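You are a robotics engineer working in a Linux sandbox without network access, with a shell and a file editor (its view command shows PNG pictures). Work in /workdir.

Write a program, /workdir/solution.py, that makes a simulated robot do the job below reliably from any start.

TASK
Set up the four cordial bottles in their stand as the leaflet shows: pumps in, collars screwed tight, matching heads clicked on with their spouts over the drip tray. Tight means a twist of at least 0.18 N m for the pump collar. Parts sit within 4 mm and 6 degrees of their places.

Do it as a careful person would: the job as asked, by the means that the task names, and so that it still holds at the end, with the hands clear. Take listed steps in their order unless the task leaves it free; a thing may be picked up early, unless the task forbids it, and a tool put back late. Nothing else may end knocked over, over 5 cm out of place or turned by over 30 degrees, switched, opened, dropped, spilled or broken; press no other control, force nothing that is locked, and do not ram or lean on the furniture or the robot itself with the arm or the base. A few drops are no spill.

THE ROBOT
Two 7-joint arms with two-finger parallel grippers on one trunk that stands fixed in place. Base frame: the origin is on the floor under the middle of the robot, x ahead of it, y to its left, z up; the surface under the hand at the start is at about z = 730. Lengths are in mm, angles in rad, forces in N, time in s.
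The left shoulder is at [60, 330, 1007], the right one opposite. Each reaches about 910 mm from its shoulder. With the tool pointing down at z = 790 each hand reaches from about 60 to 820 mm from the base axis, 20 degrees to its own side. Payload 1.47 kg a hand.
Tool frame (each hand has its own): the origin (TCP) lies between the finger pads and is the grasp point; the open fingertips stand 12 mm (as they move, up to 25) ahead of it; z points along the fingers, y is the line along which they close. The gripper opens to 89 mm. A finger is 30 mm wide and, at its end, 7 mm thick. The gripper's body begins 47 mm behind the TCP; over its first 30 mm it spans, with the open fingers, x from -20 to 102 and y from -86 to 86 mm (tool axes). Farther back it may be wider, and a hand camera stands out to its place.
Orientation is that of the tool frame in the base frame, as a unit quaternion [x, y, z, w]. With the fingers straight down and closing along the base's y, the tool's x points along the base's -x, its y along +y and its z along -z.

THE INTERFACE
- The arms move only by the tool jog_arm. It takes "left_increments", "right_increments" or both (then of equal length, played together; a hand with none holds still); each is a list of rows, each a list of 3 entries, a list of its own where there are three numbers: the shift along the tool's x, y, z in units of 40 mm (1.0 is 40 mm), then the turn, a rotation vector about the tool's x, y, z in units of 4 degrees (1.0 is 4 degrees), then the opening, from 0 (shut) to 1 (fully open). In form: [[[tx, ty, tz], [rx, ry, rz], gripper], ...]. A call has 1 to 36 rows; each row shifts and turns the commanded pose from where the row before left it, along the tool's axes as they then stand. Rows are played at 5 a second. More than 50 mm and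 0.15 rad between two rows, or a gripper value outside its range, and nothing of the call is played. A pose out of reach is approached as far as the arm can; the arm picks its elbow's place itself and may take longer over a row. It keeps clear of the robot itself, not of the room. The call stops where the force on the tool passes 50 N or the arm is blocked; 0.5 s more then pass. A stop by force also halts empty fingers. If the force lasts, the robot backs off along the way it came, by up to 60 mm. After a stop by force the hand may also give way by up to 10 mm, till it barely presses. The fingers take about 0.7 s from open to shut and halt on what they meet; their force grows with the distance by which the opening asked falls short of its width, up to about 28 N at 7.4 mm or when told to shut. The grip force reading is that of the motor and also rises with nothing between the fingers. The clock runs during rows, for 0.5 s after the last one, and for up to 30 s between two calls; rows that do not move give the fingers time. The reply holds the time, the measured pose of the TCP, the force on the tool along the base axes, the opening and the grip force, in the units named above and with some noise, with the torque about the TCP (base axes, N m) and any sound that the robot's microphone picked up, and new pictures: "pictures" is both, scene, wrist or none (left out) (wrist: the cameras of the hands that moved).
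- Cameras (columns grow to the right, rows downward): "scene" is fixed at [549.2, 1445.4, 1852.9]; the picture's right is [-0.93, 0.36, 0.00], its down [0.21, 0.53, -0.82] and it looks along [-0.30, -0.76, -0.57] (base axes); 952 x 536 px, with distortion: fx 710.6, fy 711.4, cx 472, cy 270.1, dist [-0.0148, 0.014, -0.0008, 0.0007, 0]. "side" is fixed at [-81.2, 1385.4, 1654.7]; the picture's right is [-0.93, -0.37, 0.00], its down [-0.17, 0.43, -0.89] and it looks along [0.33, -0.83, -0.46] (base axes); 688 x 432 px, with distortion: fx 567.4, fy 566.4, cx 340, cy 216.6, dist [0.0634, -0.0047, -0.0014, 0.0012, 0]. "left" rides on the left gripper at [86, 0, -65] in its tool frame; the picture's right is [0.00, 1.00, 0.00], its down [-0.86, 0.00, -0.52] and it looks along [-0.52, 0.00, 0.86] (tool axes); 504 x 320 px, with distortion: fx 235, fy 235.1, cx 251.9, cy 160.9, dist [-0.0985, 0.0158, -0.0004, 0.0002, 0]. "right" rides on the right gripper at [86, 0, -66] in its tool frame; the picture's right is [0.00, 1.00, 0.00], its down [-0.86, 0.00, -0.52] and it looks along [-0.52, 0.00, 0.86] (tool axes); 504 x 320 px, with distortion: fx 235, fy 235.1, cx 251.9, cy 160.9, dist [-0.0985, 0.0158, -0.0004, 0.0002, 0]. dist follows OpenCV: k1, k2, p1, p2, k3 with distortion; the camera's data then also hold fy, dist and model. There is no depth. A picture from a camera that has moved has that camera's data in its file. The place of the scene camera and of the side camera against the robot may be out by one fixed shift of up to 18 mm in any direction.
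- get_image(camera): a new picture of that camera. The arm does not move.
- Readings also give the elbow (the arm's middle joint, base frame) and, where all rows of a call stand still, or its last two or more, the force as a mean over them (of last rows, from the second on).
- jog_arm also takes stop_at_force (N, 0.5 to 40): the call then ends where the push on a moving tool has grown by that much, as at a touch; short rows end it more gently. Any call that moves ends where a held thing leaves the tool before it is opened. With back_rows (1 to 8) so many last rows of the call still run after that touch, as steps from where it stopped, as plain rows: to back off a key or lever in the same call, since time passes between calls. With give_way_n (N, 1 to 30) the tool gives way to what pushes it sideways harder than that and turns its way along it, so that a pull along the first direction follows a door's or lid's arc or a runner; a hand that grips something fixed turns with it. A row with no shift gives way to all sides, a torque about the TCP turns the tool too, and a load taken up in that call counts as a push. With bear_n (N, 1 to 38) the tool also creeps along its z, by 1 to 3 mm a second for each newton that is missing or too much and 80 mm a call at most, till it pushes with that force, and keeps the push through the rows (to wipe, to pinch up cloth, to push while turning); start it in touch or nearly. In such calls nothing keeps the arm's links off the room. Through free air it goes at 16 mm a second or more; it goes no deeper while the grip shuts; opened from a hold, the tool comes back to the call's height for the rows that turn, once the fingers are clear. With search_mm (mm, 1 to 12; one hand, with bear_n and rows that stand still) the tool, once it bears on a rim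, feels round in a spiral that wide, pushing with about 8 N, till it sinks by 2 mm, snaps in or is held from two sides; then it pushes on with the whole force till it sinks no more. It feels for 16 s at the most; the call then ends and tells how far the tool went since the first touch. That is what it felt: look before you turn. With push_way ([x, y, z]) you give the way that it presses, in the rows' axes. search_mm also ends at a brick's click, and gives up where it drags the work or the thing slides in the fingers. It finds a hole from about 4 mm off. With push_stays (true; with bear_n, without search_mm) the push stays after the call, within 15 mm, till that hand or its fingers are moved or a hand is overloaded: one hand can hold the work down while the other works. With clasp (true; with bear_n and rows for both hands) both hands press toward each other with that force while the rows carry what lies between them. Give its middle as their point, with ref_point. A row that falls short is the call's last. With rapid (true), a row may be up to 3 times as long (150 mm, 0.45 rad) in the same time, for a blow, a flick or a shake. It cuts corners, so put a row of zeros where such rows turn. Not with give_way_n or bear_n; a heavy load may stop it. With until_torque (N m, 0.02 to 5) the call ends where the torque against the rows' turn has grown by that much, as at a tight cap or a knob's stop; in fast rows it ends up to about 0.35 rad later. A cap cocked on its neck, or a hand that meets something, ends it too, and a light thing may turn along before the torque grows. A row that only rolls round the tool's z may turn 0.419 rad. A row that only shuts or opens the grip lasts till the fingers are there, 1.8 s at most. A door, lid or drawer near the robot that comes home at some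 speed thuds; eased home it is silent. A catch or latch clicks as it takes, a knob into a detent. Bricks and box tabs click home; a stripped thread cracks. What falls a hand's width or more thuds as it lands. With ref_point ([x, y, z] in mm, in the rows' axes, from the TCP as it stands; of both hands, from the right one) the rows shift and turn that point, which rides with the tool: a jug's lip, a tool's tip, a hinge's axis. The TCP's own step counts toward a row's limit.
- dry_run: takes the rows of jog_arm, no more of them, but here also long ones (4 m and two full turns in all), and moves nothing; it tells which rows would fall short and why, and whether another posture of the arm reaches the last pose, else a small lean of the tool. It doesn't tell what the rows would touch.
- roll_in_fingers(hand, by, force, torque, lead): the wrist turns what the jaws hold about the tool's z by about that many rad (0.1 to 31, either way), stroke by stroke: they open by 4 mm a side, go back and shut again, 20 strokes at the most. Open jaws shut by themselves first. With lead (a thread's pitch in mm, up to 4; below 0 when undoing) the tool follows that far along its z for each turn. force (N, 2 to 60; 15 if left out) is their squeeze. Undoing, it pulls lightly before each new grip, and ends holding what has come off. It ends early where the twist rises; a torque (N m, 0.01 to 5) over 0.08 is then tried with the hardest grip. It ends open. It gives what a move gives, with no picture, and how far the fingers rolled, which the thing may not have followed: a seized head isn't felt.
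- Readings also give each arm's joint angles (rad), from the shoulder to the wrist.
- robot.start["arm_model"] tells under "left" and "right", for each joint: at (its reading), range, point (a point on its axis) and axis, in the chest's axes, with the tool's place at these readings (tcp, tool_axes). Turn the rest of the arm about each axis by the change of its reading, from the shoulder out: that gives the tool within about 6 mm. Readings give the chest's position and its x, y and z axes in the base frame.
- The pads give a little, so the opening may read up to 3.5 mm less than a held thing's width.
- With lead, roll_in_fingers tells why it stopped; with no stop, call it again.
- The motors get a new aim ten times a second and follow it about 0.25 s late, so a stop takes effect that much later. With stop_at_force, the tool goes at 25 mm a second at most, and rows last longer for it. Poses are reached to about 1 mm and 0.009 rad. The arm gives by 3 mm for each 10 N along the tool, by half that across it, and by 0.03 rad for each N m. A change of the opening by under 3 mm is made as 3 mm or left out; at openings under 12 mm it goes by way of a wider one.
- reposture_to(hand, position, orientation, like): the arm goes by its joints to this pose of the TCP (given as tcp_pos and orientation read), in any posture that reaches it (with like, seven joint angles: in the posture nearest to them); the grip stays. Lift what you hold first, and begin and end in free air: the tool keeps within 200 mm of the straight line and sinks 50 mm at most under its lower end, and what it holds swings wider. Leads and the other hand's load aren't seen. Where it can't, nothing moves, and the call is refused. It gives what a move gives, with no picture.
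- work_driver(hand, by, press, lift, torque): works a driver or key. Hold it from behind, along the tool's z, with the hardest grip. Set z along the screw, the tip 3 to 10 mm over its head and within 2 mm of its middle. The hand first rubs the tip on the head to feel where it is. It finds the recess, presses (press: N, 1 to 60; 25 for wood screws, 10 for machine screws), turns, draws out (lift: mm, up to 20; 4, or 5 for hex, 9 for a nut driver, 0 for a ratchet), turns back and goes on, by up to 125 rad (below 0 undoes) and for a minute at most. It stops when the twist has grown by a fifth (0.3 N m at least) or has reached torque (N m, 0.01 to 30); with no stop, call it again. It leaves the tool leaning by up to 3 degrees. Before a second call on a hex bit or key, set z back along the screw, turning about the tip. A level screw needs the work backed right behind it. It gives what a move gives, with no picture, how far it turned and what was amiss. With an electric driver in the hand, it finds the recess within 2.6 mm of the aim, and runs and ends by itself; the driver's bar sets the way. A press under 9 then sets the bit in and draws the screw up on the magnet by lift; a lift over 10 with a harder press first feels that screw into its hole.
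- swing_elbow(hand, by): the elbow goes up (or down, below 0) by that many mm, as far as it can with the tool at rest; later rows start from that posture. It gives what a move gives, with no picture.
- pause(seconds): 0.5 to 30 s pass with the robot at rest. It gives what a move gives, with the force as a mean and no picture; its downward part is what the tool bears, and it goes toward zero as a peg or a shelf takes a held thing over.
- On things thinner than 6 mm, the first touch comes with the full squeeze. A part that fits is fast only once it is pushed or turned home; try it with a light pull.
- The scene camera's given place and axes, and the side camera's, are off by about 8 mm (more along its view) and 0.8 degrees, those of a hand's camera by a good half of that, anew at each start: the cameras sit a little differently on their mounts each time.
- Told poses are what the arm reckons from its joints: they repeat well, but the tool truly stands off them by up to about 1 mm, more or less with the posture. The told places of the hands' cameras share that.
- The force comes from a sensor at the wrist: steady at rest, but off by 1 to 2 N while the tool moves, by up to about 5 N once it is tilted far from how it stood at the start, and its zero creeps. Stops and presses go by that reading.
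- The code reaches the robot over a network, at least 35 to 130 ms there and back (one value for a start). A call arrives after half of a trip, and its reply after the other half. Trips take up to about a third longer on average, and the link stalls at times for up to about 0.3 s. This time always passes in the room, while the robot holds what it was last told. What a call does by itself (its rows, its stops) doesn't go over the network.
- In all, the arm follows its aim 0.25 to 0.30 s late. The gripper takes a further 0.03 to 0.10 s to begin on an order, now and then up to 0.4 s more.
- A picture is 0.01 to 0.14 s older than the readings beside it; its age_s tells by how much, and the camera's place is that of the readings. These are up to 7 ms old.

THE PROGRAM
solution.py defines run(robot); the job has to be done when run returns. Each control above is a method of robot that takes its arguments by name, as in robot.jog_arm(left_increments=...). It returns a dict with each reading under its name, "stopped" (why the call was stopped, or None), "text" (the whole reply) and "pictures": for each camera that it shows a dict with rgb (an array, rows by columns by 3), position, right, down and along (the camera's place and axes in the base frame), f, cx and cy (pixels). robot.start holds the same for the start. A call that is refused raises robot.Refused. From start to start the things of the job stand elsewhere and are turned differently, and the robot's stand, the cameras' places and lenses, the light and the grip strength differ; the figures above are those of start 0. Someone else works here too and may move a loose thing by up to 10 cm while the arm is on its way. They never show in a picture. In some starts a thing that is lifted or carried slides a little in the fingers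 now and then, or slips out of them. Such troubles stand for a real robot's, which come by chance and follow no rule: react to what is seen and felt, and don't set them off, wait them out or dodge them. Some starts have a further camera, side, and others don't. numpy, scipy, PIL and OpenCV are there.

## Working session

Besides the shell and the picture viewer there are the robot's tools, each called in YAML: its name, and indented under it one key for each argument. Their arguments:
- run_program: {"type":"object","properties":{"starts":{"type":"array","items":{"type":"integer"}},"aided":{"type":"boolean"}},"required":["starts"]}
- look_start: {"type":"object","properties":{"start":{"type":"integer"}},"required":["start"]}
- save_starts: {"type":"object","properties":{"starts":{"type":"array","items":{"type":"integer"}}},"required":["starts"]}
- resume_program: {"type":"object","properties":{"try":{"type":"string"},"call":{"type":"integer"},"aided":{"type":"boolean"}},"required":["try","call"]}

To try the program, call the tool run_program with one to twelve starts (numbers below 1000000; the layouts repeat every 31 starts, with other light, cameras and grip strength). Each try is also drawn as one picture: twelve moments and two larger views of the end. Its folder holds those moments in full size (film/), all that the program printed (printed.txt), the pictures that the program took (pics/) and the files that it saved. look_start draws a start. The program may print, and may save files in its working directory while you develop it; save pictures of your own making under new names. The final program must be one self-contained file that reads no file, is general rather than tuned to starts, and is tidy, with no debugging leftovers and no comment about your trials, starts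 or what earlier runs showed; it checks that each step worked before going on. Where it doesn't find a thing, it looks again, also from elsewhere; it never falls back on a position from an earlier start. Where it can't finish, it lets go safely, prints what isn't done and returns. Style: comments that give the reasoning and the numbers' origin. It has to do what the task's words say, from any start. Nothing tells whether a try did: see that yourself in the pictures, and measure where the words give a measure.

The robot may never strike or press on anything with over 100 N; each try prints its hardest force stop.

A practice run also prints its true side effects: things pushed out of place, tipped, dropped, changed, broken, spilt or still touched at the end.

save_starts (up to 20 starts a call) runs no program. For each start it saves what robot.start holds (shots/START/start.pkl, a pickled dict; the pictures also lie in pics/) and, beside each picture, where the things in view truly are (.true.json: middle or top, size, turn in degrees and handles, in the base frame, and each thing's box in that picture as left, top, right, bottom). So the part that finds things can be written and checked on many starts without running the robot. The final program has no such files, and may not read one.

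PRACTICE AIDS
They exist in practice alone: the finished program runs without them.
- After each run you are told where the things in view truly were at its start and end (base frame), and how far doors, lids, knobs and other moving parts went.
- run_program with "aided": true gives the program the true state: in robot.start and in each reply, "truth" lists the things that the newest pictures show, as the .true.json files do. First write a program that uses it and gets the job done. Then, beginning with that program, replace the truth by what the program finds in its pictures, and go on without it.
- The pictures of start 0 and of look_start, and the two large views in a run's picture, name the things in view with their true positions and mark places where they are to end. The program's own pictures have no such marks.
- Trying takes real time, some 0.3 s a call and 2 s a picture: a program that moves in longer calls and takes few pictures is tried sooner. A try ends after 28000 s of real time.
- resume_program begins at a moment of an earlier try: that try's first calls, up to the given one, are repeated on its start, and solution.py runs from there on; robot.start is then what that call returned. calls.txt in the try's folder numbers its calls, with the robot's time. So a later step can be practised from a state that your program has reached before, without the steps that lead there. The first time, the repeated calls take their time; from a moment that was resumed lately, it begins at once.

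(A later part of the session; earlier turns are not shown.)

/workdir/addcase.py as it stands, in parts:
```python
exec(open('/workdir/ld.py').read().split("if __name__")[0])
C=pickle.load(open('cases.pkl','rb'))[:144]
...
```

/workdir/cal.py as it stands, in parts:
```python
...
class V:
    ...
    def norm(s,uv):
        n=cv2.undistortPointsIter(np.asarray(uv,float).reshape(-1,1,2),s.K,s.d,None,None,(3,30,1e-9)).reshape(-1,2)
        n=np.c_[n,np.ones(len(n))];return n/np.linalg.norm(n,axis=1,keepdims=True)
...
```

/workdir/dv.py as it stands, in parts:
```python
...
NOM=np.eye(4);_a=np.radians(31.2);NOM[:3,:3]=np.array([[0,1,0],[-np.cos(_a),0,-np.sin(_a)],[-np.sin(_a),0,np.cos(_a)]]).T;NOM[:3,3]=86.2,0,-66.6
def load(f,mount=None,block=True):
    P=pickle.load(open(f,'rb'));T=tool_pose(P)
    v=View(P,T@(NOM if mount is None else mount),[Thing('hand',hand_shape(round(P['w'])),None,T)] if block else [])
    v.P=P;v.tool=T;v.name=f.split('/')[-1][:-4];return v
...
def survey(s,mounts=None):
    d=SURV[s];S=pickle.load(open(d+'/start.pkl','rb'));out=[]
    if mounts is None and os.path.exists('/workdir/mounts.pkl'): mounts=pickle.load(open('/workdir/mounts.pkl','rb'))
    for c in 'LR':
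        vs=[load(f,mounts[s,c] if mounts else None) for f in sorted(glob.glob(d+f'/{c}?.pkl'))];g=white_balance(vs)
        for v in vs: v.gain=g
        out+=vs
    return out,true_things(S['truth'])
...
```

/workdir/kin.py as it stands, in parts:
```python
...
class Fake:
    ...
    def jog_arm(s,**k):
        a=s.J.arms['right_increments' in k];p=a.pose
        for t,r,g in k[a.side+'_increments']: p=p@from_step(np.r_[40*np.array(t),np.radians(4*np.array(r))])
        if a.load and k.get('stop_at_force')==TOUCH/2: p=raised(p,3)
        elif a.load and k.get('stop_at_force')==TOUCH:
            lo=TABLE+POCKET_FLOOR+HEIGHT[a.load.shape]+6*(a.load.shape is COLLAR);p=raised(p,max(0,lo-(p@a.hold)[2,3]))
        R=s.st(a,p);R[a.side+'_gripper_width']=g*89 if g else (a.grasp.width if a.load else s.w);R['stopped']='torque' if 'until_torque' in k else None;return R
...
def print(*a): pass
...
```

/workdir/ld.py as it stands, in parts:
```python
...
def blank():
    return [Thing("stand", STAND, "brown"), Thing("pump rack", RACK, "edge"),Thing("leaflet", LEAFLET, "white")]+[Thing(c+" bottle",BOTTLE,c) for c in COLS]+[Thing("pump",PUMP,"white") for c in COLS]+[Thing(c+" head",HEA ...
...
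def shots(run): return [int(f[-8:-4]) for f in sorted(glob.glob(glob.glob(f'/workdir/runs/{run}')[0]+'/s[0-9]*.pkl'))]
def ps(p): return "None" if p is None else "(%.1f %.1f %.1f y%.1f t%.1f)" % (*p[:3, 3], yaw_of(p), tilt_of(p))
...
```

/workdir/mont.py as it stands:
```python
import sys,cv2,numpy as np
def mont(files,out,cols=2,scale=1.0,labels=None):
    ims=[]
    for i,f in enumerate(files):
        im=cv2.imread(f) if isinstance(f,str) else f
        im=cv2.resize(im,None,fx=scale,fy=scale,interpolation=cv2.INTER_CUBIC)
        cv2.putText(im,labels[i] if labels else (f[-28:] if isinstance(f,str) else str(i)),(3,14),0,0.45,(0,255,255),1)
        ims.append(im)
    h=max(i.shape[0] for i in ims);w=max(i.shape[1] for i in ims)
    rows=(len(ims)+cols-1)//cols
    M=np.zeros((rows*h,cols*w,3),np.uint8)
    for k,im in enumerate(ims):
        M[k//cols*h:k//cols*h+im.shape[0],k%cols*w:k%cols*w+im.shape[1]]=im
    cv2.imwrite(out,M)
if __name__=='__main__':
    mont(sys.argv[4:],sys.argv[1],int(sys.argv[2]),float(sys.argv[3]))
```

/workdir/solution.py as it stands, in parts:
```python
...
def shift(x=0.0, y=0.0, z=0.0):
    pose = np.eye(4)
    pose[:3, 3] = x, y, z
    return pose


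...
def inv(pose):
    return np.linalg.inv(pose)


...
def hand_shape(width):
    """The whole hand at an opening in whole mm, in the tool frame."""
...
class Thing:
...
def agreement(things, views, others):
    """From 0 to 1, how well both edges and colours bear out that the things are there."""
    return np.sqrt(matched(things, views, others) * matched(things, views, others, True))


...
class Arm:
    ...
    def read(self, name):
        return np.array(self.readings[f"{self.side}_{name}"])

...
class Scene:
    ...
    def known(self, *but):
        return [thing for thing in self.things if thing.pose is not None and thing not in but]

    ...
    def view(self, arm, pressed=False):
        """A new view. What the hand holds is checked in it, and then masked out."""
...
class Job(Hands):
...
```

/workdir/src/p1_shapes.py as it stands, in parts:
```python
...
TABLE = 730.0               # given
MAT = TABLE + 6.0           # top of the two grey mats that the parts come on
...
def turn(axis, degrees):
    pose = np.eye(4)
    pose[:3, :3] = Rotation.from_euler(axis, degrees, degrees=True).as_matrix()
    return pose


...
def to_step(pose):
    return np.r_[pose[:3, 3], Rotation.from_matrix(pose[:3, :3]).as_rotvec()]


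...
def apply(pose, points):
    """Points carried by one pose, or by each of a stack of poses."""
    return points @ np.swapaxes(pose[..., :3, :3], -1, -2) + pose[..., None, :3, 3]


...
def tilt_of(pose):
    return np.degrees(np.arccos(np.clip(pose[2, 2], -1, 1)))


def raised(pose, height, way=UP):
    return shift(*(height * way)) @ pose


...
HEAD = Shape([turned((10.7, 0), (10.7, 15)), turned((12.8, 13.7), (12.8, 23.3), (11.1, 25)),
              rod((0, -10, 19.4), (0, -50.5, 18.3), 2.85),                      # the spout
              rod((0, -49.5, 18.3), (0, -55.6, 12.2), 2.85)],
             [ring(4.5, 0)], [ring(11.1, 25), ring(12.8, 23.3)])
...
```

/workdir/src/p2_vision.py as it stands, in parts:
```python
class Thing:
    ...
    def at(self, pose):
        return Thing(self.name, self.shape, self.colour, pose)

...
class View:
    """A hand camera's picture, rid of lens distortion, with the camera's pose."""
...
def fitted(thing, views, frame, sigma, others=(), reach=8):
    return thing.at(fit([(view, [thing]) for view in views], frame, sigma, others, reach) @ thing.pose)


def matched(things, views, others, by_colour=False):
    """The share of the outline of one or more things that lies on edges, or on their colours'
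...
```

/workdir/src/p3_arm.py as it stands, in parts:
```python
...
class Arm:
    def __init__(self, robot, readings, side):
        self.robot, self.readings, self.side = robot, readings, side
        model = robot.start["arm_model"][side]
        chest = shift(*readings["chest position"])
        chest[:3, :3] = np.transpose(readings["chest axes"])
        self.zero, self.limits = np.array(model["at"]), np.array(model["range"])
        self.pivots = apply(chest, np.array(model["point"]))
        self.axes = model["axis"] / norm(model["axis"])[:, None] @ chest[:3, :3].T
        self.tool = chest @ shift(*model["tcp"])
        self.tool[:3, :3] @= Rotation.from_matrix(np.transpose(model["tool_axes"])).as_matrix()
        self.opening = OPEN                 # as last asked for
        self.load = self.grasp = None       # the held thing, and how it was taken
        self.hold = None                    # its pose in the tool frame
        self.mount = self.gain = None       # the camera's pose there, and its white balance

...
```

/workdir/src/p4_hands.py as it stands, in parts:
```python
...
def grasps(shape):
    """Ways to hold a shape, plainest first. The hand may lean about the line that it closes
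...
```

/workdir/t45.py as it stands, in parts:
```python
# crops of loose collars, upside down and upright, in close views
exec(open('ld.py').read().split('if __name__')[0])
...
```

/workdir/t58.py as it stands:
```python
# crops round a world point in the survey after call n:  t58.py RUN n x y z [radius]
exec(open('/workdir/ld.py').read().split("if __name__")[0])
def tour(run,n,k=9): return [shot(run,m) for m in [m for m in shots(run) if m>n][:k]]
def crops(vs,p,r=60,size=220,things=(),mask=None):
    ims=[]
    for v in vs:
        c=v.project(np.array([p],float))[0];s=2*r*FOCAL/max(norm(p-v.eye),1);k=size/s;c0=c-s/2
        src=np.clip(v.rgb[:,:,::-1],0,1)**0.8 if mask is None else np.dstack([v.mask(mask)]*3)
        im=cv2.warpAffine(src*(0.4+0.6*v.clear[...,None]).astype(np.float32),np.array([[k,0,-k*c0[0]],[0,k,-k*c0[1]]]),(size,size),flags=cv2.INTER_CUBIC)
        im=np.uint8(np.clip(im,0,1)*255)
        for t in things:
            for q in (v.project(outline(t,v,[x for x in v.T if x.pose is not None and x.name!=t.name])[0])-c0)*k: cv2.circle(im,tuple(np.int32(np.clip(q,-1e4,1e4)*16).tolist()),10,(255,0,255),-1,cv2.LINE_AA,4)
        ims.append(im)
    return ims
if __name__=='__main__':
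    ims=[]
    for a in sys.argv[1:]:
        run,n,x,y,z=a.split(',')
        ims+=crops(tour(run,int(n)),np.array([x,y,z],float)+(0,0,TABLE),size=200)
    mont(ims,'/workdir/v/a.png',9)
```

View /workdir/v/a.png

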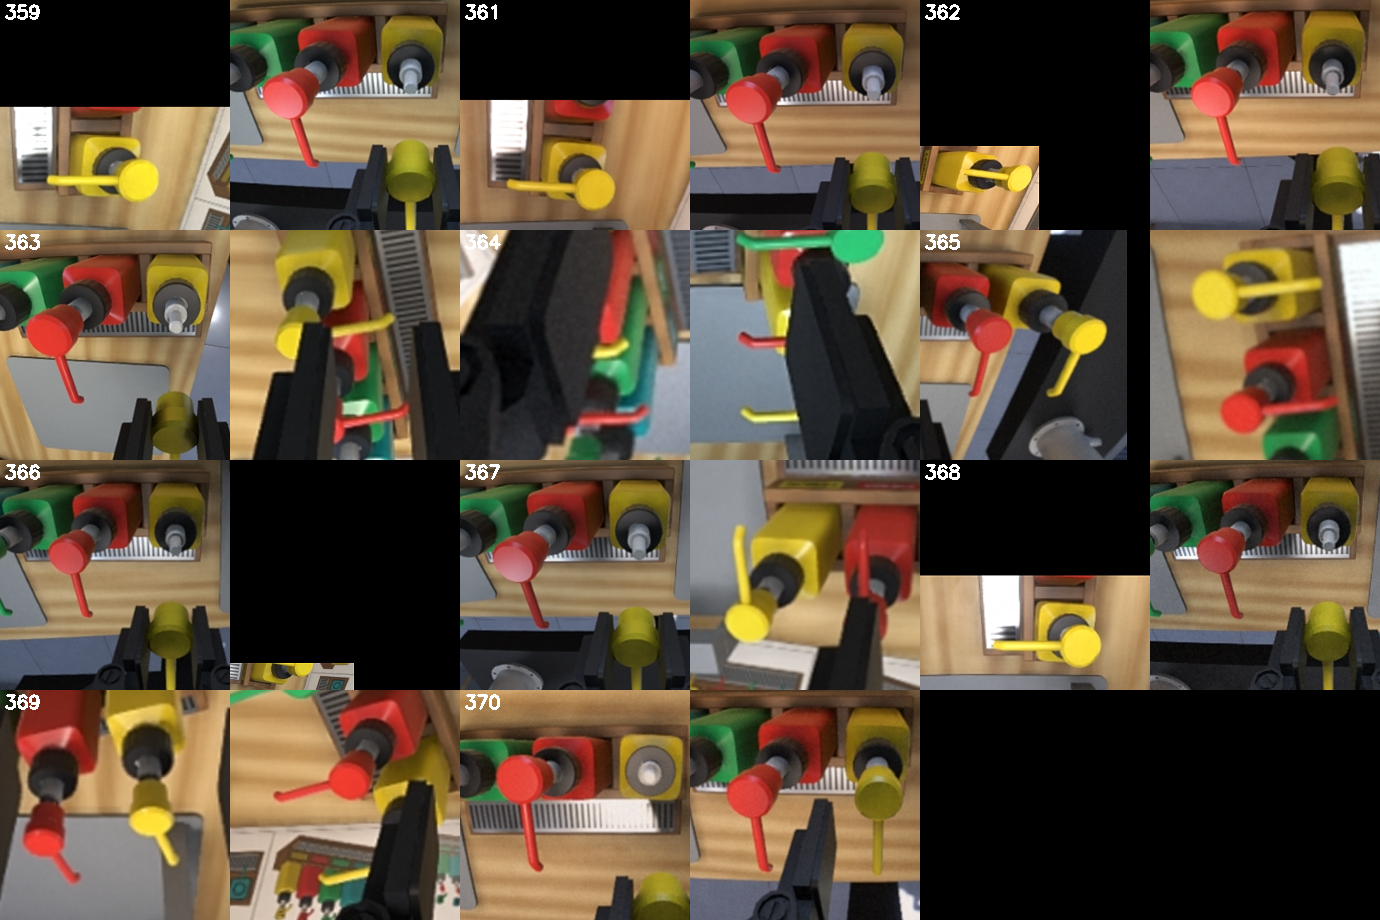

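```bash
cd /workdir && cat > yh2.py <<'E'
# crops of the yellow head in the last tour only, with its expected outline: yh2.py RUN start:x,y,yaw ...
import sys,glob,json,cv2,numpy as np
run=sys.argv[1];tiles=[]
for a in sys.argv[2:]:
    s,p=a.split(':');x,y,yaw=map(float,p.split(','));c,sn=np.cos(np.radians(yaw)),np.sin(np.radians(yaw))
    W=lambda P:np.array([(x+c*u-sn*v,y+sn*u+c*v,z) for u,v,z in P])
    pts=W([(105,27.5,942.5),(105,-23,936),(105,27.5,883),(35,27.5,942.5),(35,-23,936)]);cand=[]
    fs=sorted(glob.glob(f'runs/{run}_start{s}/pics/*t.json'),key=lambda f:int(f.split('/')[-1].split('_')[0]))[-9:]
    for f in fs:
        J=json.load(open(f));R=np.array([J['right'],J['down'],J['along']]);L=(pts-J['position'])@R.T
        if L[:,2].min()<50: continue
        px=cv2.projectPoints(L,np.zeros(3),np.zeros(3),np.array([[J['f'],0,J['cx']],[0,J['fy'],J['cy']],[0,0,1]]),np.array(J['dist'],float))[0][:,0]
        if not((px[:2]>5).all() and (px[:2]<(499,310)).all()): continue
        im=cv2.imread(f[:-4]+'png');hsv=cv2.cvtColor(im,cv2.COLOR_BGR2HSV);u,v=px[0].astype(int)
        cand.append((-(hsv[max(v-4,0):v+5,max(u-4,0):u+5,2]>70).mean()*1000+np.linalg.norm(L[0]),im,px))
    row=[]
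    for _,im,px in sorted(cand,key=lambda c:c[0])[:2]:
        lo,hi=px.min(0),px.max(0);sz=max(max(hi-lo)*1.5,90);c0=(lo+hi)/2-sz/2;k=230/sz
        t=cv2.warpAffine(im,np.array([[k,0,-k*c0[0]],[0,k,-k*c0[1]]]),(230,230),flags=cv2.INTER_CUBIC)
        q=np.int32((px-c0)*k)
        for i in (0,3): cv2.line(t,tuple(map(int,q[i])),tuple(map(int,q[i+1])),(255,0,255),1)
        row.append(t)
    row+=[np.zeros((230,230,3),np.uint8)]*(2-len(row));t=np.hstack(row);cv2.putText(t,s,(4,18),0,0.6,(255,255,255),2);tiles.append(t)
tiles+=[tiles[0]*0]*(-len(tiles)%3)
cv2.imwrite('v/a.png',np.vstack([np.hstack(tiles[i:i+3]) for i in range(0,len(tiles),3)]))
E
python3 yh2.py 057 359:516,30,-89 361:502,26,-92 362:635,56,-93 363:567,121,-170 364:561,130,-86 365:438,52,-175 366:589,83,-96 367:442,124,-91 368:479,34,-90 369:422,5,17 370:628,100,-91
```

```text
(no output)
```

View /workdir/v/a.png

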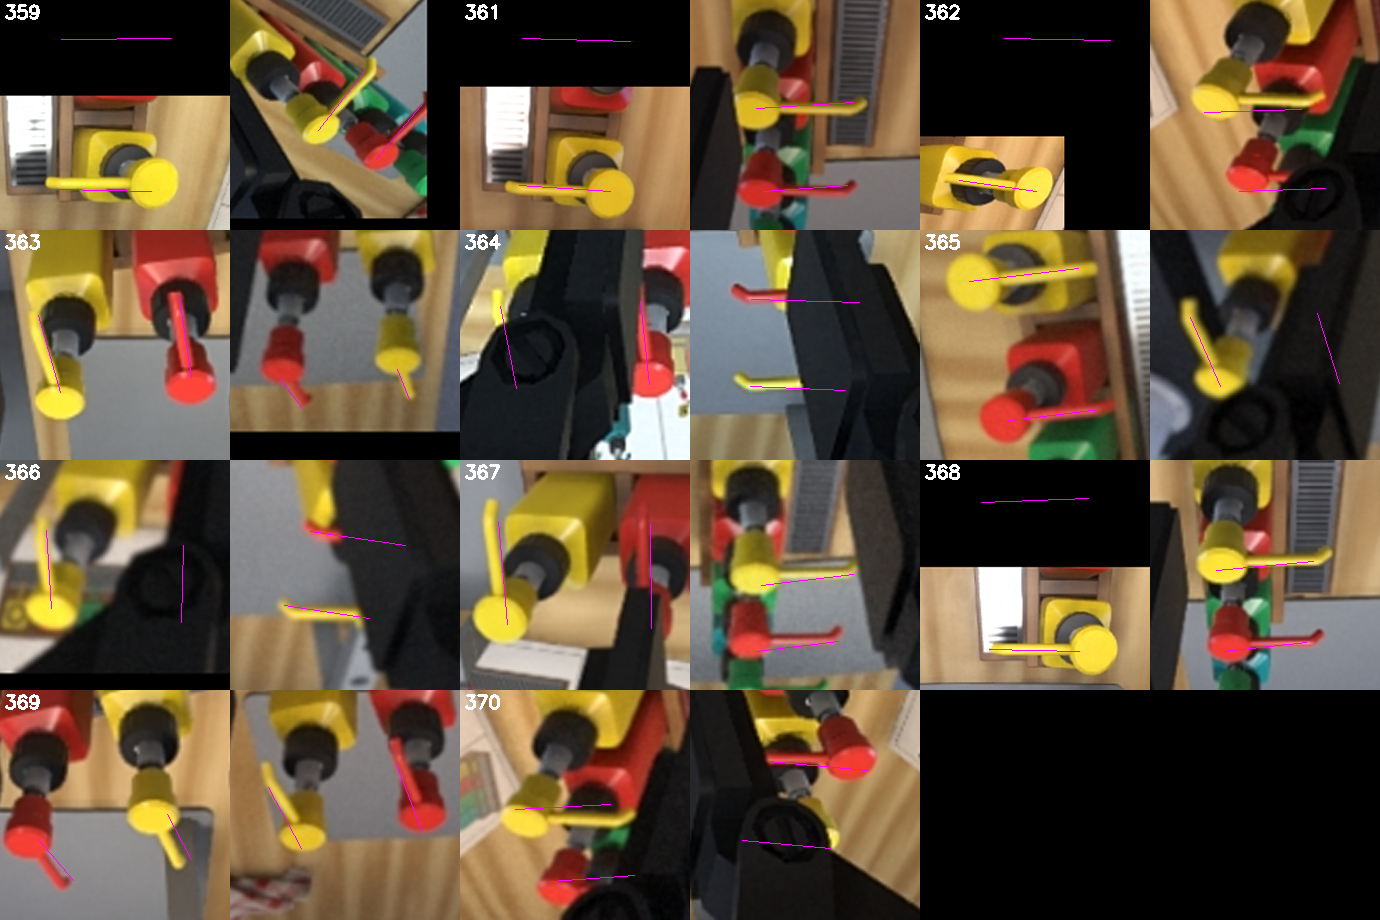

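```bash
cd /workdir && cat > probe.py <<'E'
import numpy as np
def show(r):
    print({k: (np.round(r[k], 3).tolist() if k != "stopped" else r[k]) for k in ("time", "left_tcp_pos", "left_orientation", "left_force", "left_gripper_width", "left_gripper_force", "stopped") if k in r})
    print([l for l in r.get("text", "").splitlines() if "heard" in l or "sound" in l])
    for t in r.get("truth", []):
        if "head" in str(t): print("   ", str(t)[:330])
def run(robot):
    show(robot.start)
    w = float(robot.start["left_gripper_width"])
    show(robot.get_image(camera="left"))
    show(robot.get_image(camera="scene"))
    show(robot.jog_arm(left_increments=[[[0, 0, 0], [0, 0, 0], 0.0]], pictures="wrist"))
    show(robot.jog_arm(left_increments=[[[0, 0, 0], [0, 0, 0], 0.0]], pictures="wrist"))
E
cp probe.py solution.py
```

```text
(no output)
```

resume_program:
  try: "057_start360"
  call: 463
  aided: true

```text
start 360: the program ran to its end; ended at 1037 s after 4 calls; force stops 0; side effects: pb head green is still touched; picture: runs/058_start360/film.png
truly, at the start (base frame, mm): bottle stand middle [469.0, 78.0, 758.0], turned -89.0 degrees; cordial bottle middle [403.0, 504.0, 807.0], turned 85.0 degrees; pump middle [600.0, -137.0, 825.0], turned -90.0 degrees; cordial bottle middle [396.0, 406.0, 807.0], turned -14.0 degrees; pump middle [600.0, -199.0, 825.0], turned -90.0 degrees; cordial bottle middle [359.0, 317.0, 807.0], turned 1.0 degrees; pump middle [600.0, -261.0, 825.0], turned -90.0 degrees; cordial bottle middle [505.0, 397.0, 807.0], turned 88.0 degrees; pump middle [600.0, -323.0, 825.0], turned -90.0 degrees; pump collar middle [536.0, -142.0, 745.0], turned -23.0 degrees; pump head middle [366.0, -219.0, 748.0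], turned 83.0 degrees; pump collar middle [460.0, -141.0, 745.0], turned 132.0 degrees; pump head middle [329.0, -341.0, 742.0], turned 178.0 degrees; pump collar middle [517.0, -261.0, 745.0], turned 109.0 degrees; pump head middle [380.0, -121.0, 748.0], turned 123.0 degrees; pump collar middle [549.0, -322.0, 745.0], turned 178.0 degrees
truly, at the end (base frame, mm): bottle stand middle [469.0, 77.0, 758.0], turned -89.0 degrees; cordial bottle middle [495.0, 183.0, 817.0], turned -1.0 degrees; pump middle [498.0, -28.0, 847.0], turned -72.0 degrees; cordial bottle middle [496.0, 113.0, 817.0], turned -92.0 degrees; pump middle [496.0, 112.0, 847.0], turned -57.0 degrees; cordial bottle middle [497.0, 43.0, 817.0], turned -92.0 degrees; pump middle [495.0, 183.0, 847.0], turned -51.0 degrees; cordial bottle middle [498.0, -27.0, 817.0], turned 88.0 degrees; pump middle [497.0, 43.0, 847.0], turned -73.0 degrees; pump collar middle [497.0, 43.0, 883.0], turned 90.0 degrees; pump head middle [472.0, 183.0, 929.0], turned -89.0 degrees; pump collar middle [495.0, 183.0, 883.0], turned 143.0 degrees; pump head middle [329.0, -342.0, 742.0], turned 179.0 degrees; pump collar middle [496.0, 113.0, 883.0], turned -3.0 degrees; pump head middle [380.0, -121.0, 748.0], turned 123.0 degrees; pump collar middle [498.0, -27.0, 883.0], turned 171.0 degrees
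, 'foot_top_z': [916.0, 942.0]}
    {'name': 'pump head', 'centre': [329.0, -341.0, 742.0], 'size': [26.0, 71.0, 25.0], 'yaw': 178.0, 'tilt': 0, 'foot_top_z': [730.0, 755.0]}
    {'name': 'pump head', 'centre': [380.0, -121.0, 748.0], 'size': [26.0, 71.0, 25.0], 'yaw': 123.0, 'tilt': 0, 'foot_top_z': [736.0, 761.0]}
{'stopped': None}
[]
    {'name': 'pump head', 'centre': [472.0, 183.0, 929.0], 'size': [26.0, 71.0, 25.0], 'yaw': -89.0, 'tilt': 0, 'foot_top_z': [916.0, 942.0]}
    {'name': 'pump head', 'centre': [329.0, -341.0, 742.0], 'size': [26.0, 71.0, 25.0], 'yaw': 178.0, 'tilt': 0, 'foot_top_z': [730.0, 755.0]}
    {'name': 'pump head', 'centre': [380.0, -121.0, 748.0], 'size': [26.0, 71.0, 25.0], 'yaw': 123.0, 'tilt': 0, 'foot_top_z': [736.0, 761.0]}
{'stopped': None}
[]
    {'name': 'pump head', 'centre': [472.0, 183.0, 929.0], 'size': [26.0, 71.0, 25.0], 'yaw': -89.0, 'tilt': 0, 'foot_top_z': [916.0, 942.0]}
    {'name': 'pump head', 'centre': [329.0, -341.0, 742.0], 'size': [26.0, 71.0, 25.0], 'yaw': 178.0, 'tilt': 0, 'foot_top_z': [730.0, 755.0]}
    {'name': 'pump head', 'centre': [380.0, -121.0, 748.0], 'size': [26.0, 71.0, 25.0], 'yaw': 123.0, 'tilt': 0, 'foot_top_z': [736.0, 761.0]}
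{'time': 1036.5, 'left_tcp_pos': [326.7, -362.5, 782.3], 'left_orientation': [-0.682, 0.72, -0.09, -0.094], 'left_force': [0.1, 0.7, 3.0], 'left_gripper_width': 0.0, 'left_gripper_force': 22.7, 'stopped': None}
[]
    {'name': 'pump head', 'centre': [472.0, 183.0, 929.0], 'size': [26.0, 71.0, 25.0], 'yaw': -89.0, 'tilt': 0, 'foot_top_z': [916.0, 942.0]}
    {'name': 'pump head', 'centre': [329.0, -342.0, 742.0], 'size': [26.0, 71.0, 25.0], 'yaw': 179.0, 'tilt': 1, 'foot_top_z': [729.0, 755.0]}
    {'name': 'pump head', 'centre': [380.0, -121.0, 748.0], 'size': [26.0, 71.0, 25.0], 'yaw': 123.0, 'tilt': 0, 'foot_top_z': [736.0, 761.0]}
{'time': 1037.3, 'left_tcp_pos': [326.7, -362.5, 782.3], 'left_orientation': [-0.682, 0.72, -0.09, -0.094], 'left_force': [0.1, 0.6, 3.0], 'left_gripper_width': 0.0, 'left_gripper_force': 21.8, 'stopped': None}
[]
    {'name': 'pump head', 'centre': [472.0, 183.0, 929.0], 'size': [26.0, 71.0, 25.0], 'yaw': -89.0, 'tilt': 0, 'foot_top_z': [916.0, 942.0]}
    {'name': 'pump head', 'centre': [329.0, -342.0, 742.0], 'size': [26.0, 71.0, 25.0], 'yaw': 179.0, 'tilt': 1, 'foot_top_z': [729.0, 755.0]}
    {'name': 'pump head', 'centre': [380.0, -121.0, 748.0], 'size': [26.0, 71.0, 25.0], 'yaw': 123.0, 'tilt': 0, 'foot_top_z': [736.0, 761.0]}
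```

```bash
cd /workdir && cat > probe.py <<'E'
import numpy as np
def show(r):
    g = [t for t in r.get("truth", []) if "head" in t["name"] and t["centre"][1] < -250]
    print(r.get("time"), r.get("left_tcp_pos"), r.get("left_force"), r.get("left_gripper_width"), [(t["centre"], t["yaw"], t["tilt"]) for t in g], [l for l in r.get("text", "").splitlines() if "heard" in l])
def run(robot):
    J = lambda rows: show(robot.jog_arm(left_increments=rows, pictures="wrist"))
    J([[[0, 0, 0], [0, 0, 0], 0.0]]); J([[[0, 0, 0], [0, 0, 0], 0.0]])
    J([[[0, 0, 0], [0, 0, 0], 41.6 / 89]])
    J(4 * [[[0.259 * 65 / 160, 0, -0.966 * 65 / 160], [0, 0, 0], 41.6 / 89]])
    J(5 * [[[0, 0, 0], [0, 0, 0], 41.6 / 89]])
E
cp probe.py solution.py; cat ld.py | head -50; cat bench.py | head -40; cat runs/057_start360/pics/005_left.json
```

```text
# offline access to dev-run shots
import os;os.environ["OMP_NUM_THREADS"]=os.environ["OPENBLAS_NUM_THREADS"]="1"
import pickle,glob,time,sys
exec(open('/workdir/dv.py').read().replace('p[12]*','p[1-9]*'))
np.set_printoptions(suppress=True, linewidth=200, legacy="1.25")
def log(*a): print(*a)
def dev_fit(*a): pass
def dev_hold(*a): pass
def blank():
    return [Thing("stand", STAND, "brown"), Thing("pump rack", RACK, "edge"),Thing("leaflet", LEAFLET, "white")]+[Thing(c+" bottle",BOTTLE,c) for c in COLS]+[Thing("pump",PUMP,"white") for c in COLS]+[Thing(c+" head",HEAD,c) for c in COLS]+[Thing("collar",COLLAR,"black") for c in COLS]
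def shot(run,n,load=True):
    d=glob.glob(f'/workdir/runs/{run}')[0];D=pickle.load(open(f'{d}/s{n:04d}.pkl','rb'))
    if D['mount'] is None:
        for f in sorted(glob.glob(d+'/s0*.pkl')):
            E=pickle.load(open(f,'rb'))
            if E['side']==D['side'] and E['mount'] is not None: D['mount'],D['gain']=E['mount'],E['gain'];break
    P=D['P'];P['rgb']=cv2.imdecode(P['rgb'],1);T=blank()
    for t,p in zip(T,D['things']): t.pose=p
    hand=Thing('hand',hand_shape(round(D['w'])),None,D['pose'])
    v=View(P,D['pose']@D['mount'],[hand]+([T[D['load']]] if load and D['load'] is not None else []),D['gain'])
    v.D=D;v.T=T;v.true=true_things(D['truth']) if D['truth'] else [];v.n=n;v.hand=hand
    return v
def shots(run): return [int(f[-8:-4]) for f in sorted(glob.glob(glob.glob(f'/workdir/runs/{run}')[0]+'/s[0-9]*.pkl'))]
def ps(p): return "None" if p is None else "(%.1f %.1f %.1f y%.1f t%.1f)" % (*p[:3, 3], yaw_of(p), tilt_of(p))
if __name__=='__main__':
    # ld.py run k [t|b|n] n n n
    ims=[]
    for n in sys.argv[4:]:
        v=shot(sys.argv[1],int(n));ims.append(draw(v,{'t':v.true,'b':[t for t in v.T if t.pose is not None],'n':[]}[sys.argv[3]],float(sys.argv[2])))
    mont(ims,'/workdir/v/a.png',2 if len(ims)<5 else 3,1,sys.argv[4:])
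# bench.py OUT [case numbers]: find() on logged falls
import sys,os
_src=os.environ.get('SRC','src')
exec(open('/workdir/t58.py').read().split("if __name__=='__main__':\n    ims")[0])
C=pickle.load(open('/workdir/cases.pkl','rb'))
def scene(c):
    S=Job.__new__(Job);S.arms=[];S.things=blank();S.stand,S.rack,S.leaflet=S.things[:3]
    for t,p in zip(S.things,c['poses']): t.pose=p
    S.things[c["i"]].lay=np.eye(4)
    return S,S.things[c["i"]],[shot(c['run'],n) for n in c['win']]
def centre(t): return apply(t.pose,np.array([(0,-22.5*(t.shape is HEAD),t.shape.high[2]/2)]))[0]
def where(S,c): return 'S%s z%.0f t%.0f'%(apply(inv(S.stand.pose),c['centre'][None])[0,:2].round().astype(int),c['centre'][2]-TABLE,c['tilt'])
if __name__=='__main__':
    res={}
    for k in [int(a) for a in sys.argv[2:]] or range(len(C)):
        c=C[k];S,t,views=scene(c);t0=time.process_time()
        ok=S.find(t,views[:9])
        if not ok and len(views)>9: ok=S.find(t,views,FAINT)
        dt=time.process_time()-t0
        if ok:
            e=norm(centre(t)-c['centre']);te=abs(tilt_of(t.pose)-c['tilt'])
            if t.shape is COLLAR: te=min(te,abs(180-tilt_of(t.pose)-c['tilt']))
            v='ok  ' if e<5 and te<10 else 'NEAR' if e<14 and te<35 else 'BAD '
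            print(k,v,c['run'],c['name'],where(S,c),'err %.1f %.0f agr %.2f'%(e,te,agreement(t,views,S.known(t))),'%.0fs'%dt,flush=True)
        else: print(k,'NONE',c['run'],c['name'],where(S,c),'%.0fs'%dt,flush=True)
        res[k]=t.pose;pickle.dump(res,open(f'/workdir/v/{sys.argv[1]}.pkl','wb'))
{"position": [326.5, 119.3, 1161.3], "right": [0.0001, 1.0, -0.0052], "down": [0.9326, 0.0018, 0.361], "along": [0.361, -0.0049, -0.9326], "f": 235.0, "cx": 251.9, "cy": 160.9, "fy": 235.1, "dist": [-0.0985, 0.0158, -0.0004, 0.0002, 0], "model": "radial", "age_s": 0.024}
```

resume_program:
  try: "057_start360"
  call: 463
  aided: true

```text
start 360: the program ran to its end; ended at 1041 s after 5 calls; force stops 0; side effects: pb head green on the floor; picture: runs/059_start360/film.png
truly, at the start (base frame, mm): bottle stand middle [469.0, 78.0, 758.0], turned -89.0 degrees; cordial bottle middle [403.0, 504.0, 807.0], turned 85.0 degrees; pump middle [600.0, -137.0, 825.0], turned -90.0 degrees; cordial bottle middle [396.0, 406.0, 807.0], turned -14.0 degrees; pump middle [600.0, -199.0, 825.0], turned -90.0 degrees; cordial bottle middle [359.0, 317.0, 807.0], turned 1.0 degrees; pump middle [600.0, -261.0, 825.0], turned -90.0 degrees; cordial bottle middle [505.0, 397.0, 807.0], turned 88.0 degrees; pump middle [600.0, -323.0, 825.0], turned -90.0 degrees; pump collar middle [536.0, -142.0, 745.0], turned -23.0 degrees; pump head middle [366.0, -219.0, 748.0], turned 83.0 degrees; pump collar middle [460.0, -141.0, 745.0], turned 132.0 degrees; pump head middle [329.0, -341.0, 742.0], turned 178.0 degrees; pump collar middle [517.0, -261.0, 745.0], turned 109.0 degrees; pump head middle [380.0, -121.0, 748.0], turned 123.0 degrees; pump collar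 middle [549.0, -322.0, 745.0], turned 178.0 degrees
truly, at the end (base frame, mm): bottle stand middle [469.0, 77.0, 758.0], turned -89.0 degrees; cordial bottle middle [495.0, 183.0, 817.0], turned -1.0 degrees; pump middle [498.0, -28.0, 847.0], turned -72.0 degrees; cordial bottle middle [496.0, 113.0, 817.0], turned -92.0 degrees; pump middle [496.0, 112.0, 847.0], turned -57.0 degrees; cordial bottle middle [497.0, 43.0, 817.0], turned -92.0 degrees; pump middle [495.0, 183.0, 847.0], turned -51.0 degrees; cordial bottle middle [498.0, -27.0, 817.0], turned 88.0 degrees; pump middle [497.0, 43.0, 847.0], turned -73.0 degrees; pump collar middle [497.0, 43.0, 883.0], turned 90.0 degrees; pump head middle [472.0, 183.0, 929.0], turned -89.0 degrees; pump collar middle [495.0, 183.0, 883.0], turned 143.0 degrees; pump head middle [330.0, -327.0, 9.0], turned 0.0 degrees; pump collar middle [496.0, 113.0, 883.0], turned -3.0 degrees; pump head middle [380.0, -121.0, 748.0], turned 123.0 degrees; pump collar middle [498.0, -27.0, 883.0], turned 171.0 degrees
1036.3 [326.8, -362.5, 782.4] [-0.5, 2.2, 5.5] 0.0 [([328.0, -342.0, 742.0], 179.0, 0)] []
1037.2 [326.9, -362.5, 782.5] [0.5, 0.4, 3.0] 0.0 [([328.0, -342.0, 742.0], 179.0, 0)] []
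1038.4 [327.1, -362.0, 780.8] [0.3, 0.4, 0.3] 42.0 [([317.0, -339.0, 741.0], -168.0, 53)] []
1039.8 [327.3, -361.9, 846.0] [0.1, 0.3, -0.1] 42.0 [([243.0, -348.0, 28.0], -58.0, 121)] ['heard: thud']
1041.4 [327.2, -362.0, 845.6] [0.2, 0.6, 0.2] 42.0 [([330.0, -327.0, 9.0], 0.0, 90)] []
```

```bash
cd /workdir && cp solution_057.py solution.py && grep -n "NOM" dv.py | head -3 && cat > sv.py <<'E'
# first survey of a final-build run, offline: sv.py RUNDIR...
exec(open('/workdir/ld.py').read().split('if __name__')[0])
import json,types
def pictures(run):
    fs=sorted(glob.glob(f'/workdir/runs/{run}/pics/*t.json'),key=lambda f:int(f.split('/')[-1].split('_')[0]))
    out=[]
    for f in fs:
        n,side=f.split('/')[-1][:-5].split('_')
        if int(n)==0: continue
        J=json.load(open(f));J['file']=f;J['side']=side;J['n']=int(n)
        cam=shift(*J['position']);cam[:3,:3]=Rotation.from_matrix(np.transpose([J[a] for a in('right','down','along')])).as_matrix()
        J['hand']=cam@inv(NOM);out.append(J)
    return out
def rgb(J): return dict(J,rgb=cv2.imread(J['file'][:-4]+'png')[...,::-1].copy())
def replay(run):
    P=pictures(run);S=Job.__new__(Job);S.things=blank();S.stand,S.rack,S.leaflet=S.things[:3];S.pockets={}
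    class A(Arm):
        def __init__(s,side): s.side=side;s.load=s.mount=s.gain=None;s.q=[p for p in P if p['side']==side];s.opening=89;s.pivots=np.array([[60,330 if side=='left' else -330,1007.]])
        def grip(s,o): s.opening=o
        width=property(lambda s:min(s.opening,88.7))
        def snapshot(s):
            J=s.q.pop(0);return rgb(J),Thing('hand',hand_shape(round(s.width)),pose=J['hand'])
    S.arms=[A('left'),A('right')];S.travel=S.park=lambda *a:0
    def further(views):
        S.further=True
        return [S.view(a) for a in S.arms for _ in range(2)]
    S.look_further=further;S.further=False
    return S,P
if __name__=='__main__':
  for run in sys.argv[1:]:
    S,P=replay(run);ap=S.appraise
    def appraise(thing,start,views,close):
        r=ap(thing,start,views,close)
        if os.environ.get('N')==thing.name: print('   ',ps(start),'->','%.2f'%r[0],ps(r[1]))
        return r
    S.appraise=appraise
    views=S.survey()
    print(run,'further' if S.further else '')
    for t in S.things: print('  ',t.name,ps(t.pose),'' if t.pose is None else 'low %.0f agr %.2f'%(t.lowest,agreement(t,views,S.known(t))))
E
N="green head" python3 sv.py 057_start360
```

```text
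11:NOM=np.eye(4);_a=np.radians(31.2);NOM[:3,:3]=np.array([[0,1,0],[-np.cos(_a),0,-np.sin(_a)],[-np.sin(_a),0,np.cos(_a)]]).T;NOM[:3,3]=86.2,0,-66.6
14:    v=View(P,T@(NOM if mount is None else mount),[Thing('hand',hand_shape(round(P['w'])),None,T)] if block else [])
    (326.0 -368.7 733.0 y173.8 t0.0) -> 0.47 (327.1 -365.8 730.0 y177.6 t0.0)
    (327.8 -323.2 733.0 y0.0 t0.0) -> 0.14 (314.6 -318.9 734.9 y21.3 t23.4)
    (327.8 -359.2 733.0 y0.0 t0.0) -> 0.26 (327.1 -366.0 730.0 y30.9 t0.0)
    (330.3 -366.0 733.0 y-119.4 t0.0) -> 0.25 (326.8 -366.0 730.0 y-146.2 t0.0)
    (321.9 -372.7 758.0 y-6.5 t180.0) -> 0.47 (327.2 -365.5 761.0 y-1.3 t180.0)
    (327.1 -359.8 758.0 y-126.6 t180.0) -> 0.24 (327.3 -364.7 755.0 y-158.8 t180.0)
    (324.4 -359.7 758.0 y167.0 t180.0) -> 0.26 (327.2 -364.7 755.0 y152.3 t180.0)
    (318.9 -323.8 758.0 y-166.7 t180.0) -> 0.13 (319.0 -323.1 761.0 y-158.4 t180.0)
    (342.7 -365.5 743.8 y-132.3 t82.1) -> 0.34 (341.3 -364.0 741.9 y145.0 t86.5)
    (310.6 -361.7 743.8 y44.4 t82.1) -> 0.21 (317.1 -358.5 743.2 y71.2 t91.2)
    (303.7 -319.7 743.8 y64.6 t82.1) -> 0.15 (303.3 -326.7 744.3 y62.4 t74.7)
    (328.1 -347.5 743.8 y-37.1 t82.1) -> 0.24 (327.3 -352.0 745.4 y22.8 t96.7)
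    (306.7 -367.2 743.8 y123.5 t82.1) -> 0.38 (311.1 -366.4 739.5 y167.1 t62.8)
    (351.1 -322.5 743.8 y-62.0 t82.1) -> 0.13 (350.7 -327.4 742.3 y60.0 t87.9)
    (339.4 -363.2 743.8 y-51.0 t82.1) -> 0.18 (336.9 -362.4 740.8 y-50.1 t82.1)
    (319.0 -379.5 743.8 y-169.4 t82.1) -> 0.21 (322.8 -377.2 746.8 y-163.4 t82.1)
    (327.1 -365.8 730.0 y177.6 t0.0) -> 0.51 (327.2 -365.8 730.0 y177.8 t0.0)
057_start360 
   stand (467.5 75.9 730.0 y-89.2 t0.0) low 730 agr 0.57
   pump rack (599.3 -230.5 736.0 y90.1 t0.0) low 736 agr 0.57
   leaflet (682.1 33.2 730.0 y-93.6 t0.0) low 732 agr 0.33
   teal bottle (402.5 501.7 736.0 y83.8 t0.0) low 736 agr 0.48
   green bottle (395.2 404.0 736.0 y75.0 t0.0) low 736 agr 0.62
   red bottle (358.7 314.8 736.0 y90.4 t0.0) low 736 agr 0.62
   yellow bottle (504.4 395.0 736.0 y-2.8 t0.0) low 736 agr 0.64
   pump (599.4 -137.4 744.0 y90.1 t0.0) low 744 agr 0.54
   pump (599.5 -261.5 744.0 y90.1 t0.0) low 744 agr 0.54
   pump (599.4 -199.3 744.0 y90.1 t0.0) low 744 agr 0.54
   pump (599.8 -323.6 744.0 y90.1 t0.0) low 744 agr 0.51
   teal head (342.5 -217.3 736.0 y82.2 t0.0) low 736 agr 0.57
   green head (327.2 -365.8 730.0 y177.8 t0.0) low 730 agr 0.51
   red head (360.2 -134.2 736.0 y122.3 t0.0) low 736 agr 0.61
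   yellow head (421.1 -296.4 736.0 y-3.6 t0.0) low 736 agr 0.57
   collar (535.3 -143.3 736.0 y-0.0 t0.0) low 736 agr 0.44
   collar (459.2 -142.2 736.0 y0.0 t0.0) low 736 agr 0.42
   collar (516.4 -262.0 736.0 y-0.0 t0.0) low 736 agr 0.42
   collar (548.4 -323.2 736.0 y-0.0 t0.0) low 736 agr 0.42
```

```bash
cd /workdir && cat > t70.py <<'E'
exec(open('/workdir/sv.py').read().split("if __name__=='__main__':\n  for run")[0])
S,P=replay('057_start360');views=S.survey();h=S.heads=None
g=[t for t in S.things if t.name=='green head'][0];up=g.pose
down=shift(327.2,-365.5,761)@turn('z',-1.3)@turn('x',180)@turn('z',0)
if (down@(0,-50,0,0))[:2]@(up@(0,-50,0,0))[:2]<0: down=down@turn('z',180)
a=S.arms[0];close=[]
for J in P:
    if J['n'] in(509,511):
        hand=Thing('hand',hand_shape(38),pose=J['hand']);close.append(View(rgb(J),J['hand']@a.mount,[hand],a.gain));print(J['n'],J['hand'][:3,3].round(1),J['hand'][:3,2].round(2))
tool=raised([J for J in P if J['n']==509][0]['hand'],-65)
for nm,p in(('upright',up),('upside down',down)):
    d=sorted((norm(to_step(inv(tool)@p@gr.pose)*(1,1,1,70,70,40)),gr.by_foot) for gr in grasps(HEAD))[0]
    print(nm,'nearest planned grasp',d)
    for z in(TABLE,MAT):
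        t=g.at(raised(p,z-g.at(p).lowest));o=S.known(g)
        t=fitted(t,close,shift(*t.middle),(15,15,0,0,0,0.3),o,8)
        print('   ',z,ps(t.pose),'matched %.2f colour %.2f'%(matched(t,close,o),matched(t,close,o,True)))
E
python3 t70.py; ls runs | wc -l; for d in runs/*; do n=$(ls $d/s0*.pkl 2>/dev/null | wc -l); [ $n -gt 40 ] && echo -n "${d#runs/}:$n "; done; sed -n 1,60p dv.py
```

```text
509 [ 328.  -363.2  845.8] [-0.01 -0.26 -0.97]
511 [ 326.9 -363.8  808.8] [-0.01 -0.26 -0.97]
upright nearest planned grasp (7.7699955240313425, False)
    730.0 (327.4 -365.6 730.0 y177.6 t0.0) matched 0.42 colour 0.65
    736.0 (327.0 -368.1 736.0 y177.5 t0.0) matched 0.44 colour 0.56
upside down nearest planned grasp (0.8691360185528371, True)
    730.0 (327.4 -364.1 755.0 y-3.0 t180.0) matched 0.33 colour 0.41
    736.0 (327.0 -366.2 761.0 y-3.0 t180.0) matched 0.34 colour 0.42
268
012_start19:101 012_start2:67 013_start19:114 013_start2:84 013_start5:70 013_start9:103 016_start63:98 016_start69:130 016_start70:106 016_start72:112 016_start75:107 016_start76:123 016_start79:132 016_start84:115 018_start63:126 018_start69:83 018_start70:74 018_start72:172 018_start75:282 018_start76:85 018_start79:142 018_start84:92 019_start109:126 019_start111:126 019_start114:137 019_start115:141 019_start119:130 019_start121:80 019_start122:154 019_start75:128 019_start93:137 019_start96:172 019_start97:126 019_start99:128 020_start125:137 020_start126:126 020_start129:137 020_start132:138 020_start135:138 020_start136:137 020_start139:137 020_start143:126 020_start144:140 020_start147:128 020_start148:139 020_start149:126 021_start156:178 021_start157:159 021_start160:212 021_start163:162 021_start166:241 021_start167:152 021_start170:191 021_start174:196 021_start175:272 021_start178:261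 023_start189:147 023_start190:126 023_start193:126 023_start195:132 023_start196:154 023_start200:153 023_start203:119 023_start204:128 023_start207:66 023_start208:141 023_start212:134 023_start215:159 024_start218:137 024_start219:126 024_start220:145 024_start221:126 024_start224:138 024_start226:140 024_start227:152 024_start231:138 024_start234:105 024_start238:170 024_start239:178 024_start246:160 025_start166:143 025_start178:137 025_start200:130 025_start203:160 025_start207:171 025_start234:184 025_start238:146 025_start239:152 028_start135:157 028_start178:137 028_start200:128 028_start203:137 028_start207:137 028_start234:152 028_start238:140 028_start239:128 028_start251:145 028_start255:138 029_start32:226 029_start33:111 029_start35:183 029_start36:189 029_start39:166 029_start42:95 029_start43:186 029_start46:206 029_start50:95 029_start51:67 030_start33:189 030_start37:123 030_start39:112 030_start44:82 030_start46:117 030_start54:205 030_start55:204 030_start56:111 030_start58:111 030_start61:125 039_start273:60 041_start32:286 041_start35:246 041_start36:210 041_start43:280 041_start46:289 041_start50:218 041_start55:291 041_start57:234 043_start288:131 043_start291:126 052_start312:55 053_start313:45 055_start313:59 import os
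# offline helpers
import os;os.environ["OMP_NUM_THREADS"]=os.environ["OPENBLAS_NUM_THREADS"]="1"
import pickle,glob,time,sys,os
for _f in sorted(glob.glob('/workdir/'+os.environ.get('SRC','src')+'/p[12]*.py')): exec(open(_f).read())
from mont import mont
def cam_pose(P):
    T=shift(*P['position']);u,_,v=np.linalg.svd(np.stack([P['right'],P['down'],P['along']],1));T[:3,:3]=u@v;return T
def tool_pose(P):
    T=shift(*P['tcp']);T[:3,:3]=P['R'];return T
NOM=np.eye(4);_a=np.radians(31.2);NOM[:3,:3]=np.array([[0,1,0],[-np.cos(_a),0,-np.sin(_a)],[-np.sin(_a),0,np.cos(_a)]]).T;NOM[:3,3]=86.2,0,-66.6
def load(f,mount=None,block=True):
    P=pickle.load(open(f,'rb'));T=tool_pose(P)
    v=View(P,T@(NOM if mount is None else mount),[Thing('hand',hand_shape(round(P['w'])),None,T)] if block else [])
    v.P=P;v.tool=T;v.name=f.split('/')[-1][:-4];return v
def draw(v,things,k=3,crop=None,others=(),gamma=0.8,size=None):
    c0=np.zeros(2);sz=CANVAS
    if crop is not None:
        px=v.project(apply(crop.pose,crop.shape.points));lo,hi=px.min(0),px.max(0);s=max(hi-lo)*1.15+16
        c0=(lo+hi)/2-s/2;sz=np.array([s,s]);k=size/s
    M=np.array([[k,0,-k*c0[0]],[0,k,-k*c0[1]]])
    im=cv2.warpAffine(np.clip(v.rgb[:,:,::-1],0,1)**gamma,M,tuple(int(round(x*k)) for x in sz),flags=cv2.INTER_CUBIC)
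    im=np.uint8(np.clip(im,0,1)*255)
    for t in things:
        p,n,o=outline(t,v,[x for x in list(things)+list(others) if x is not t])
        for q,oo in zip((v.project(p)-c0)*k,o): cv2.circle(im,tuple(np.int32(np.clip(q,-1e4,1e4)*16).tolist()),10,(255,0,255) if oo else (255,255,0),-1,cv2.LINE_AA,4)
    return im
COLS=['teal','green','red','yellow']
def true_things(T):
    out=[];n={}
    for t in T:
        i=n.get(t['name'],0);n[t['name']]=i+1
        sh,col={'bottle stand':(STAND,'brown'),'cordial bottle':(BOTTLE,COLS[i]),'pump':(PUMP,'white'),'pump collar':(COLLAR,'black'),'pump head':(HEAD,COLS[i])}.get(t['name'],(None,None))
        if sh is None: continue
        x=Thing(t['name']+str(i),sh,col,shift(*t['centre'])@turn('z',t['yaw'])@shift(0,22.5*(sh is HEAD),-t['size'][2]/2));x.tilt=t['tilt']
        if not x.tilt: x.pose[2,3]=t['foot_top_z'][0]
        out.append(x)
    ps=np.array([x.pose[:3,3] for x in out if x.shape is PUMP])
    if len(ps)==4:
        d=ps[3]-ps[0];x=Thing('rack',RACK,'edge',shift(*ps.mean(0)[:2],MAT)@turn('z',np.degrees(np.arctan2(d[1],d[0]))));x.tilt=0;out.append(x)
    return out
SURV={int(d.split('start')[1]):d for d in glob.glob('/workdir/runs/009_*')+glob.glob('/workdir/runs/010_*')}
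def survey(s,mounts=None):
    d=SURV[s];S=pickle.load(open(d+'/start.pkl','rb'));out=[]
    if mounts is None and os.path.exists('/workdir/mounts.pkl'): mounts=pickle.load(open('/workdir/mounts.pkl','rb'))
    for c in 'LR':
        vs=[load(f,mounts[s,c] if mounts else None) for f in sorted(glob.glob(d+f'/{c}?.pkl'))];g=white_balance(vs)
        for v in vs: v.gain=g
        out+=vs
    return out,true_things(S['truth'])
def maskpic(v):
    im=np.zeros(v.rgb.shape,np.float32)+0.25
    for c,col in (('paper',(.6,.4,.4)),('brown',(.1,.3,.6)),('black',(1,0,1)),('white',(1,1,1)),('red',(0,0,1)),('green',(0,1,0)),('teal',(1,1,0)),('yellow',(0,1,1))):
        m=v.mask(c)[...,None];im=im*(1-m)+m*np.array(col)
    return np.uint8(255*im*v.clear[...,None])
```

```bash
cd /workdir && cat > t71a.py <<'E'
# collect close looks at loose heads
exec(open('/workdir/ld.py').read().split('if __name__')[0])
out=[]
for d in sorted(glob.glob('runs/0[2-4]*')):
    run=d[5:];last=None
    for n in shots(run):
        D=pickle.load(open(f'{d}/s{n:04d}.pkl','rb'))
        if D['load'] is not None or D['mount'] is None or not 30<D['w']<48: last=None;continue
        hit=[(norm(p[:3,3]-D['pose'][:3,3]),i) for i,p in enumerate(D['things']) if 11<=i<15 and p is not None and p[2,3]<790]
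        if not hit or min(hit)[0]>115: last=None;continue
        i=min(hit)[1];p=D['things'][i]
        if last and last[0]==i: last[2].append(n);continue
        tr=[t for t in (D['truth'] or []) if t['name']=='pump head' and norm(np.subtract(t['centre'],apply(p,np.array([(0,-22.5,12.5)]))[0]))<12]
        last=[i,run,[n],round(tilt_of(p)),tr[0]['tilt'] if tr else None];out.append(last)
pickle.dump(out,open('v/heads.pkl','wb'))
print(len(out),collections.Counter((min(o[3],999)//20*20,o[4] and o[4]//20*20) for o in out))
E
time python3 t71a.py
```

```text
355 Counter({(0, 0): 246, (0, None): 75, (180, 180): 15, (80, 80): 6, (20, 20): 4, (80, None): 3, (20, 0): 2, (80, 60): 1, (140, 140): 1, (140, 80): 1, (120, 80): 1})
real	0m33.144s
user	0m1.657s
sys	0m2.147s
```

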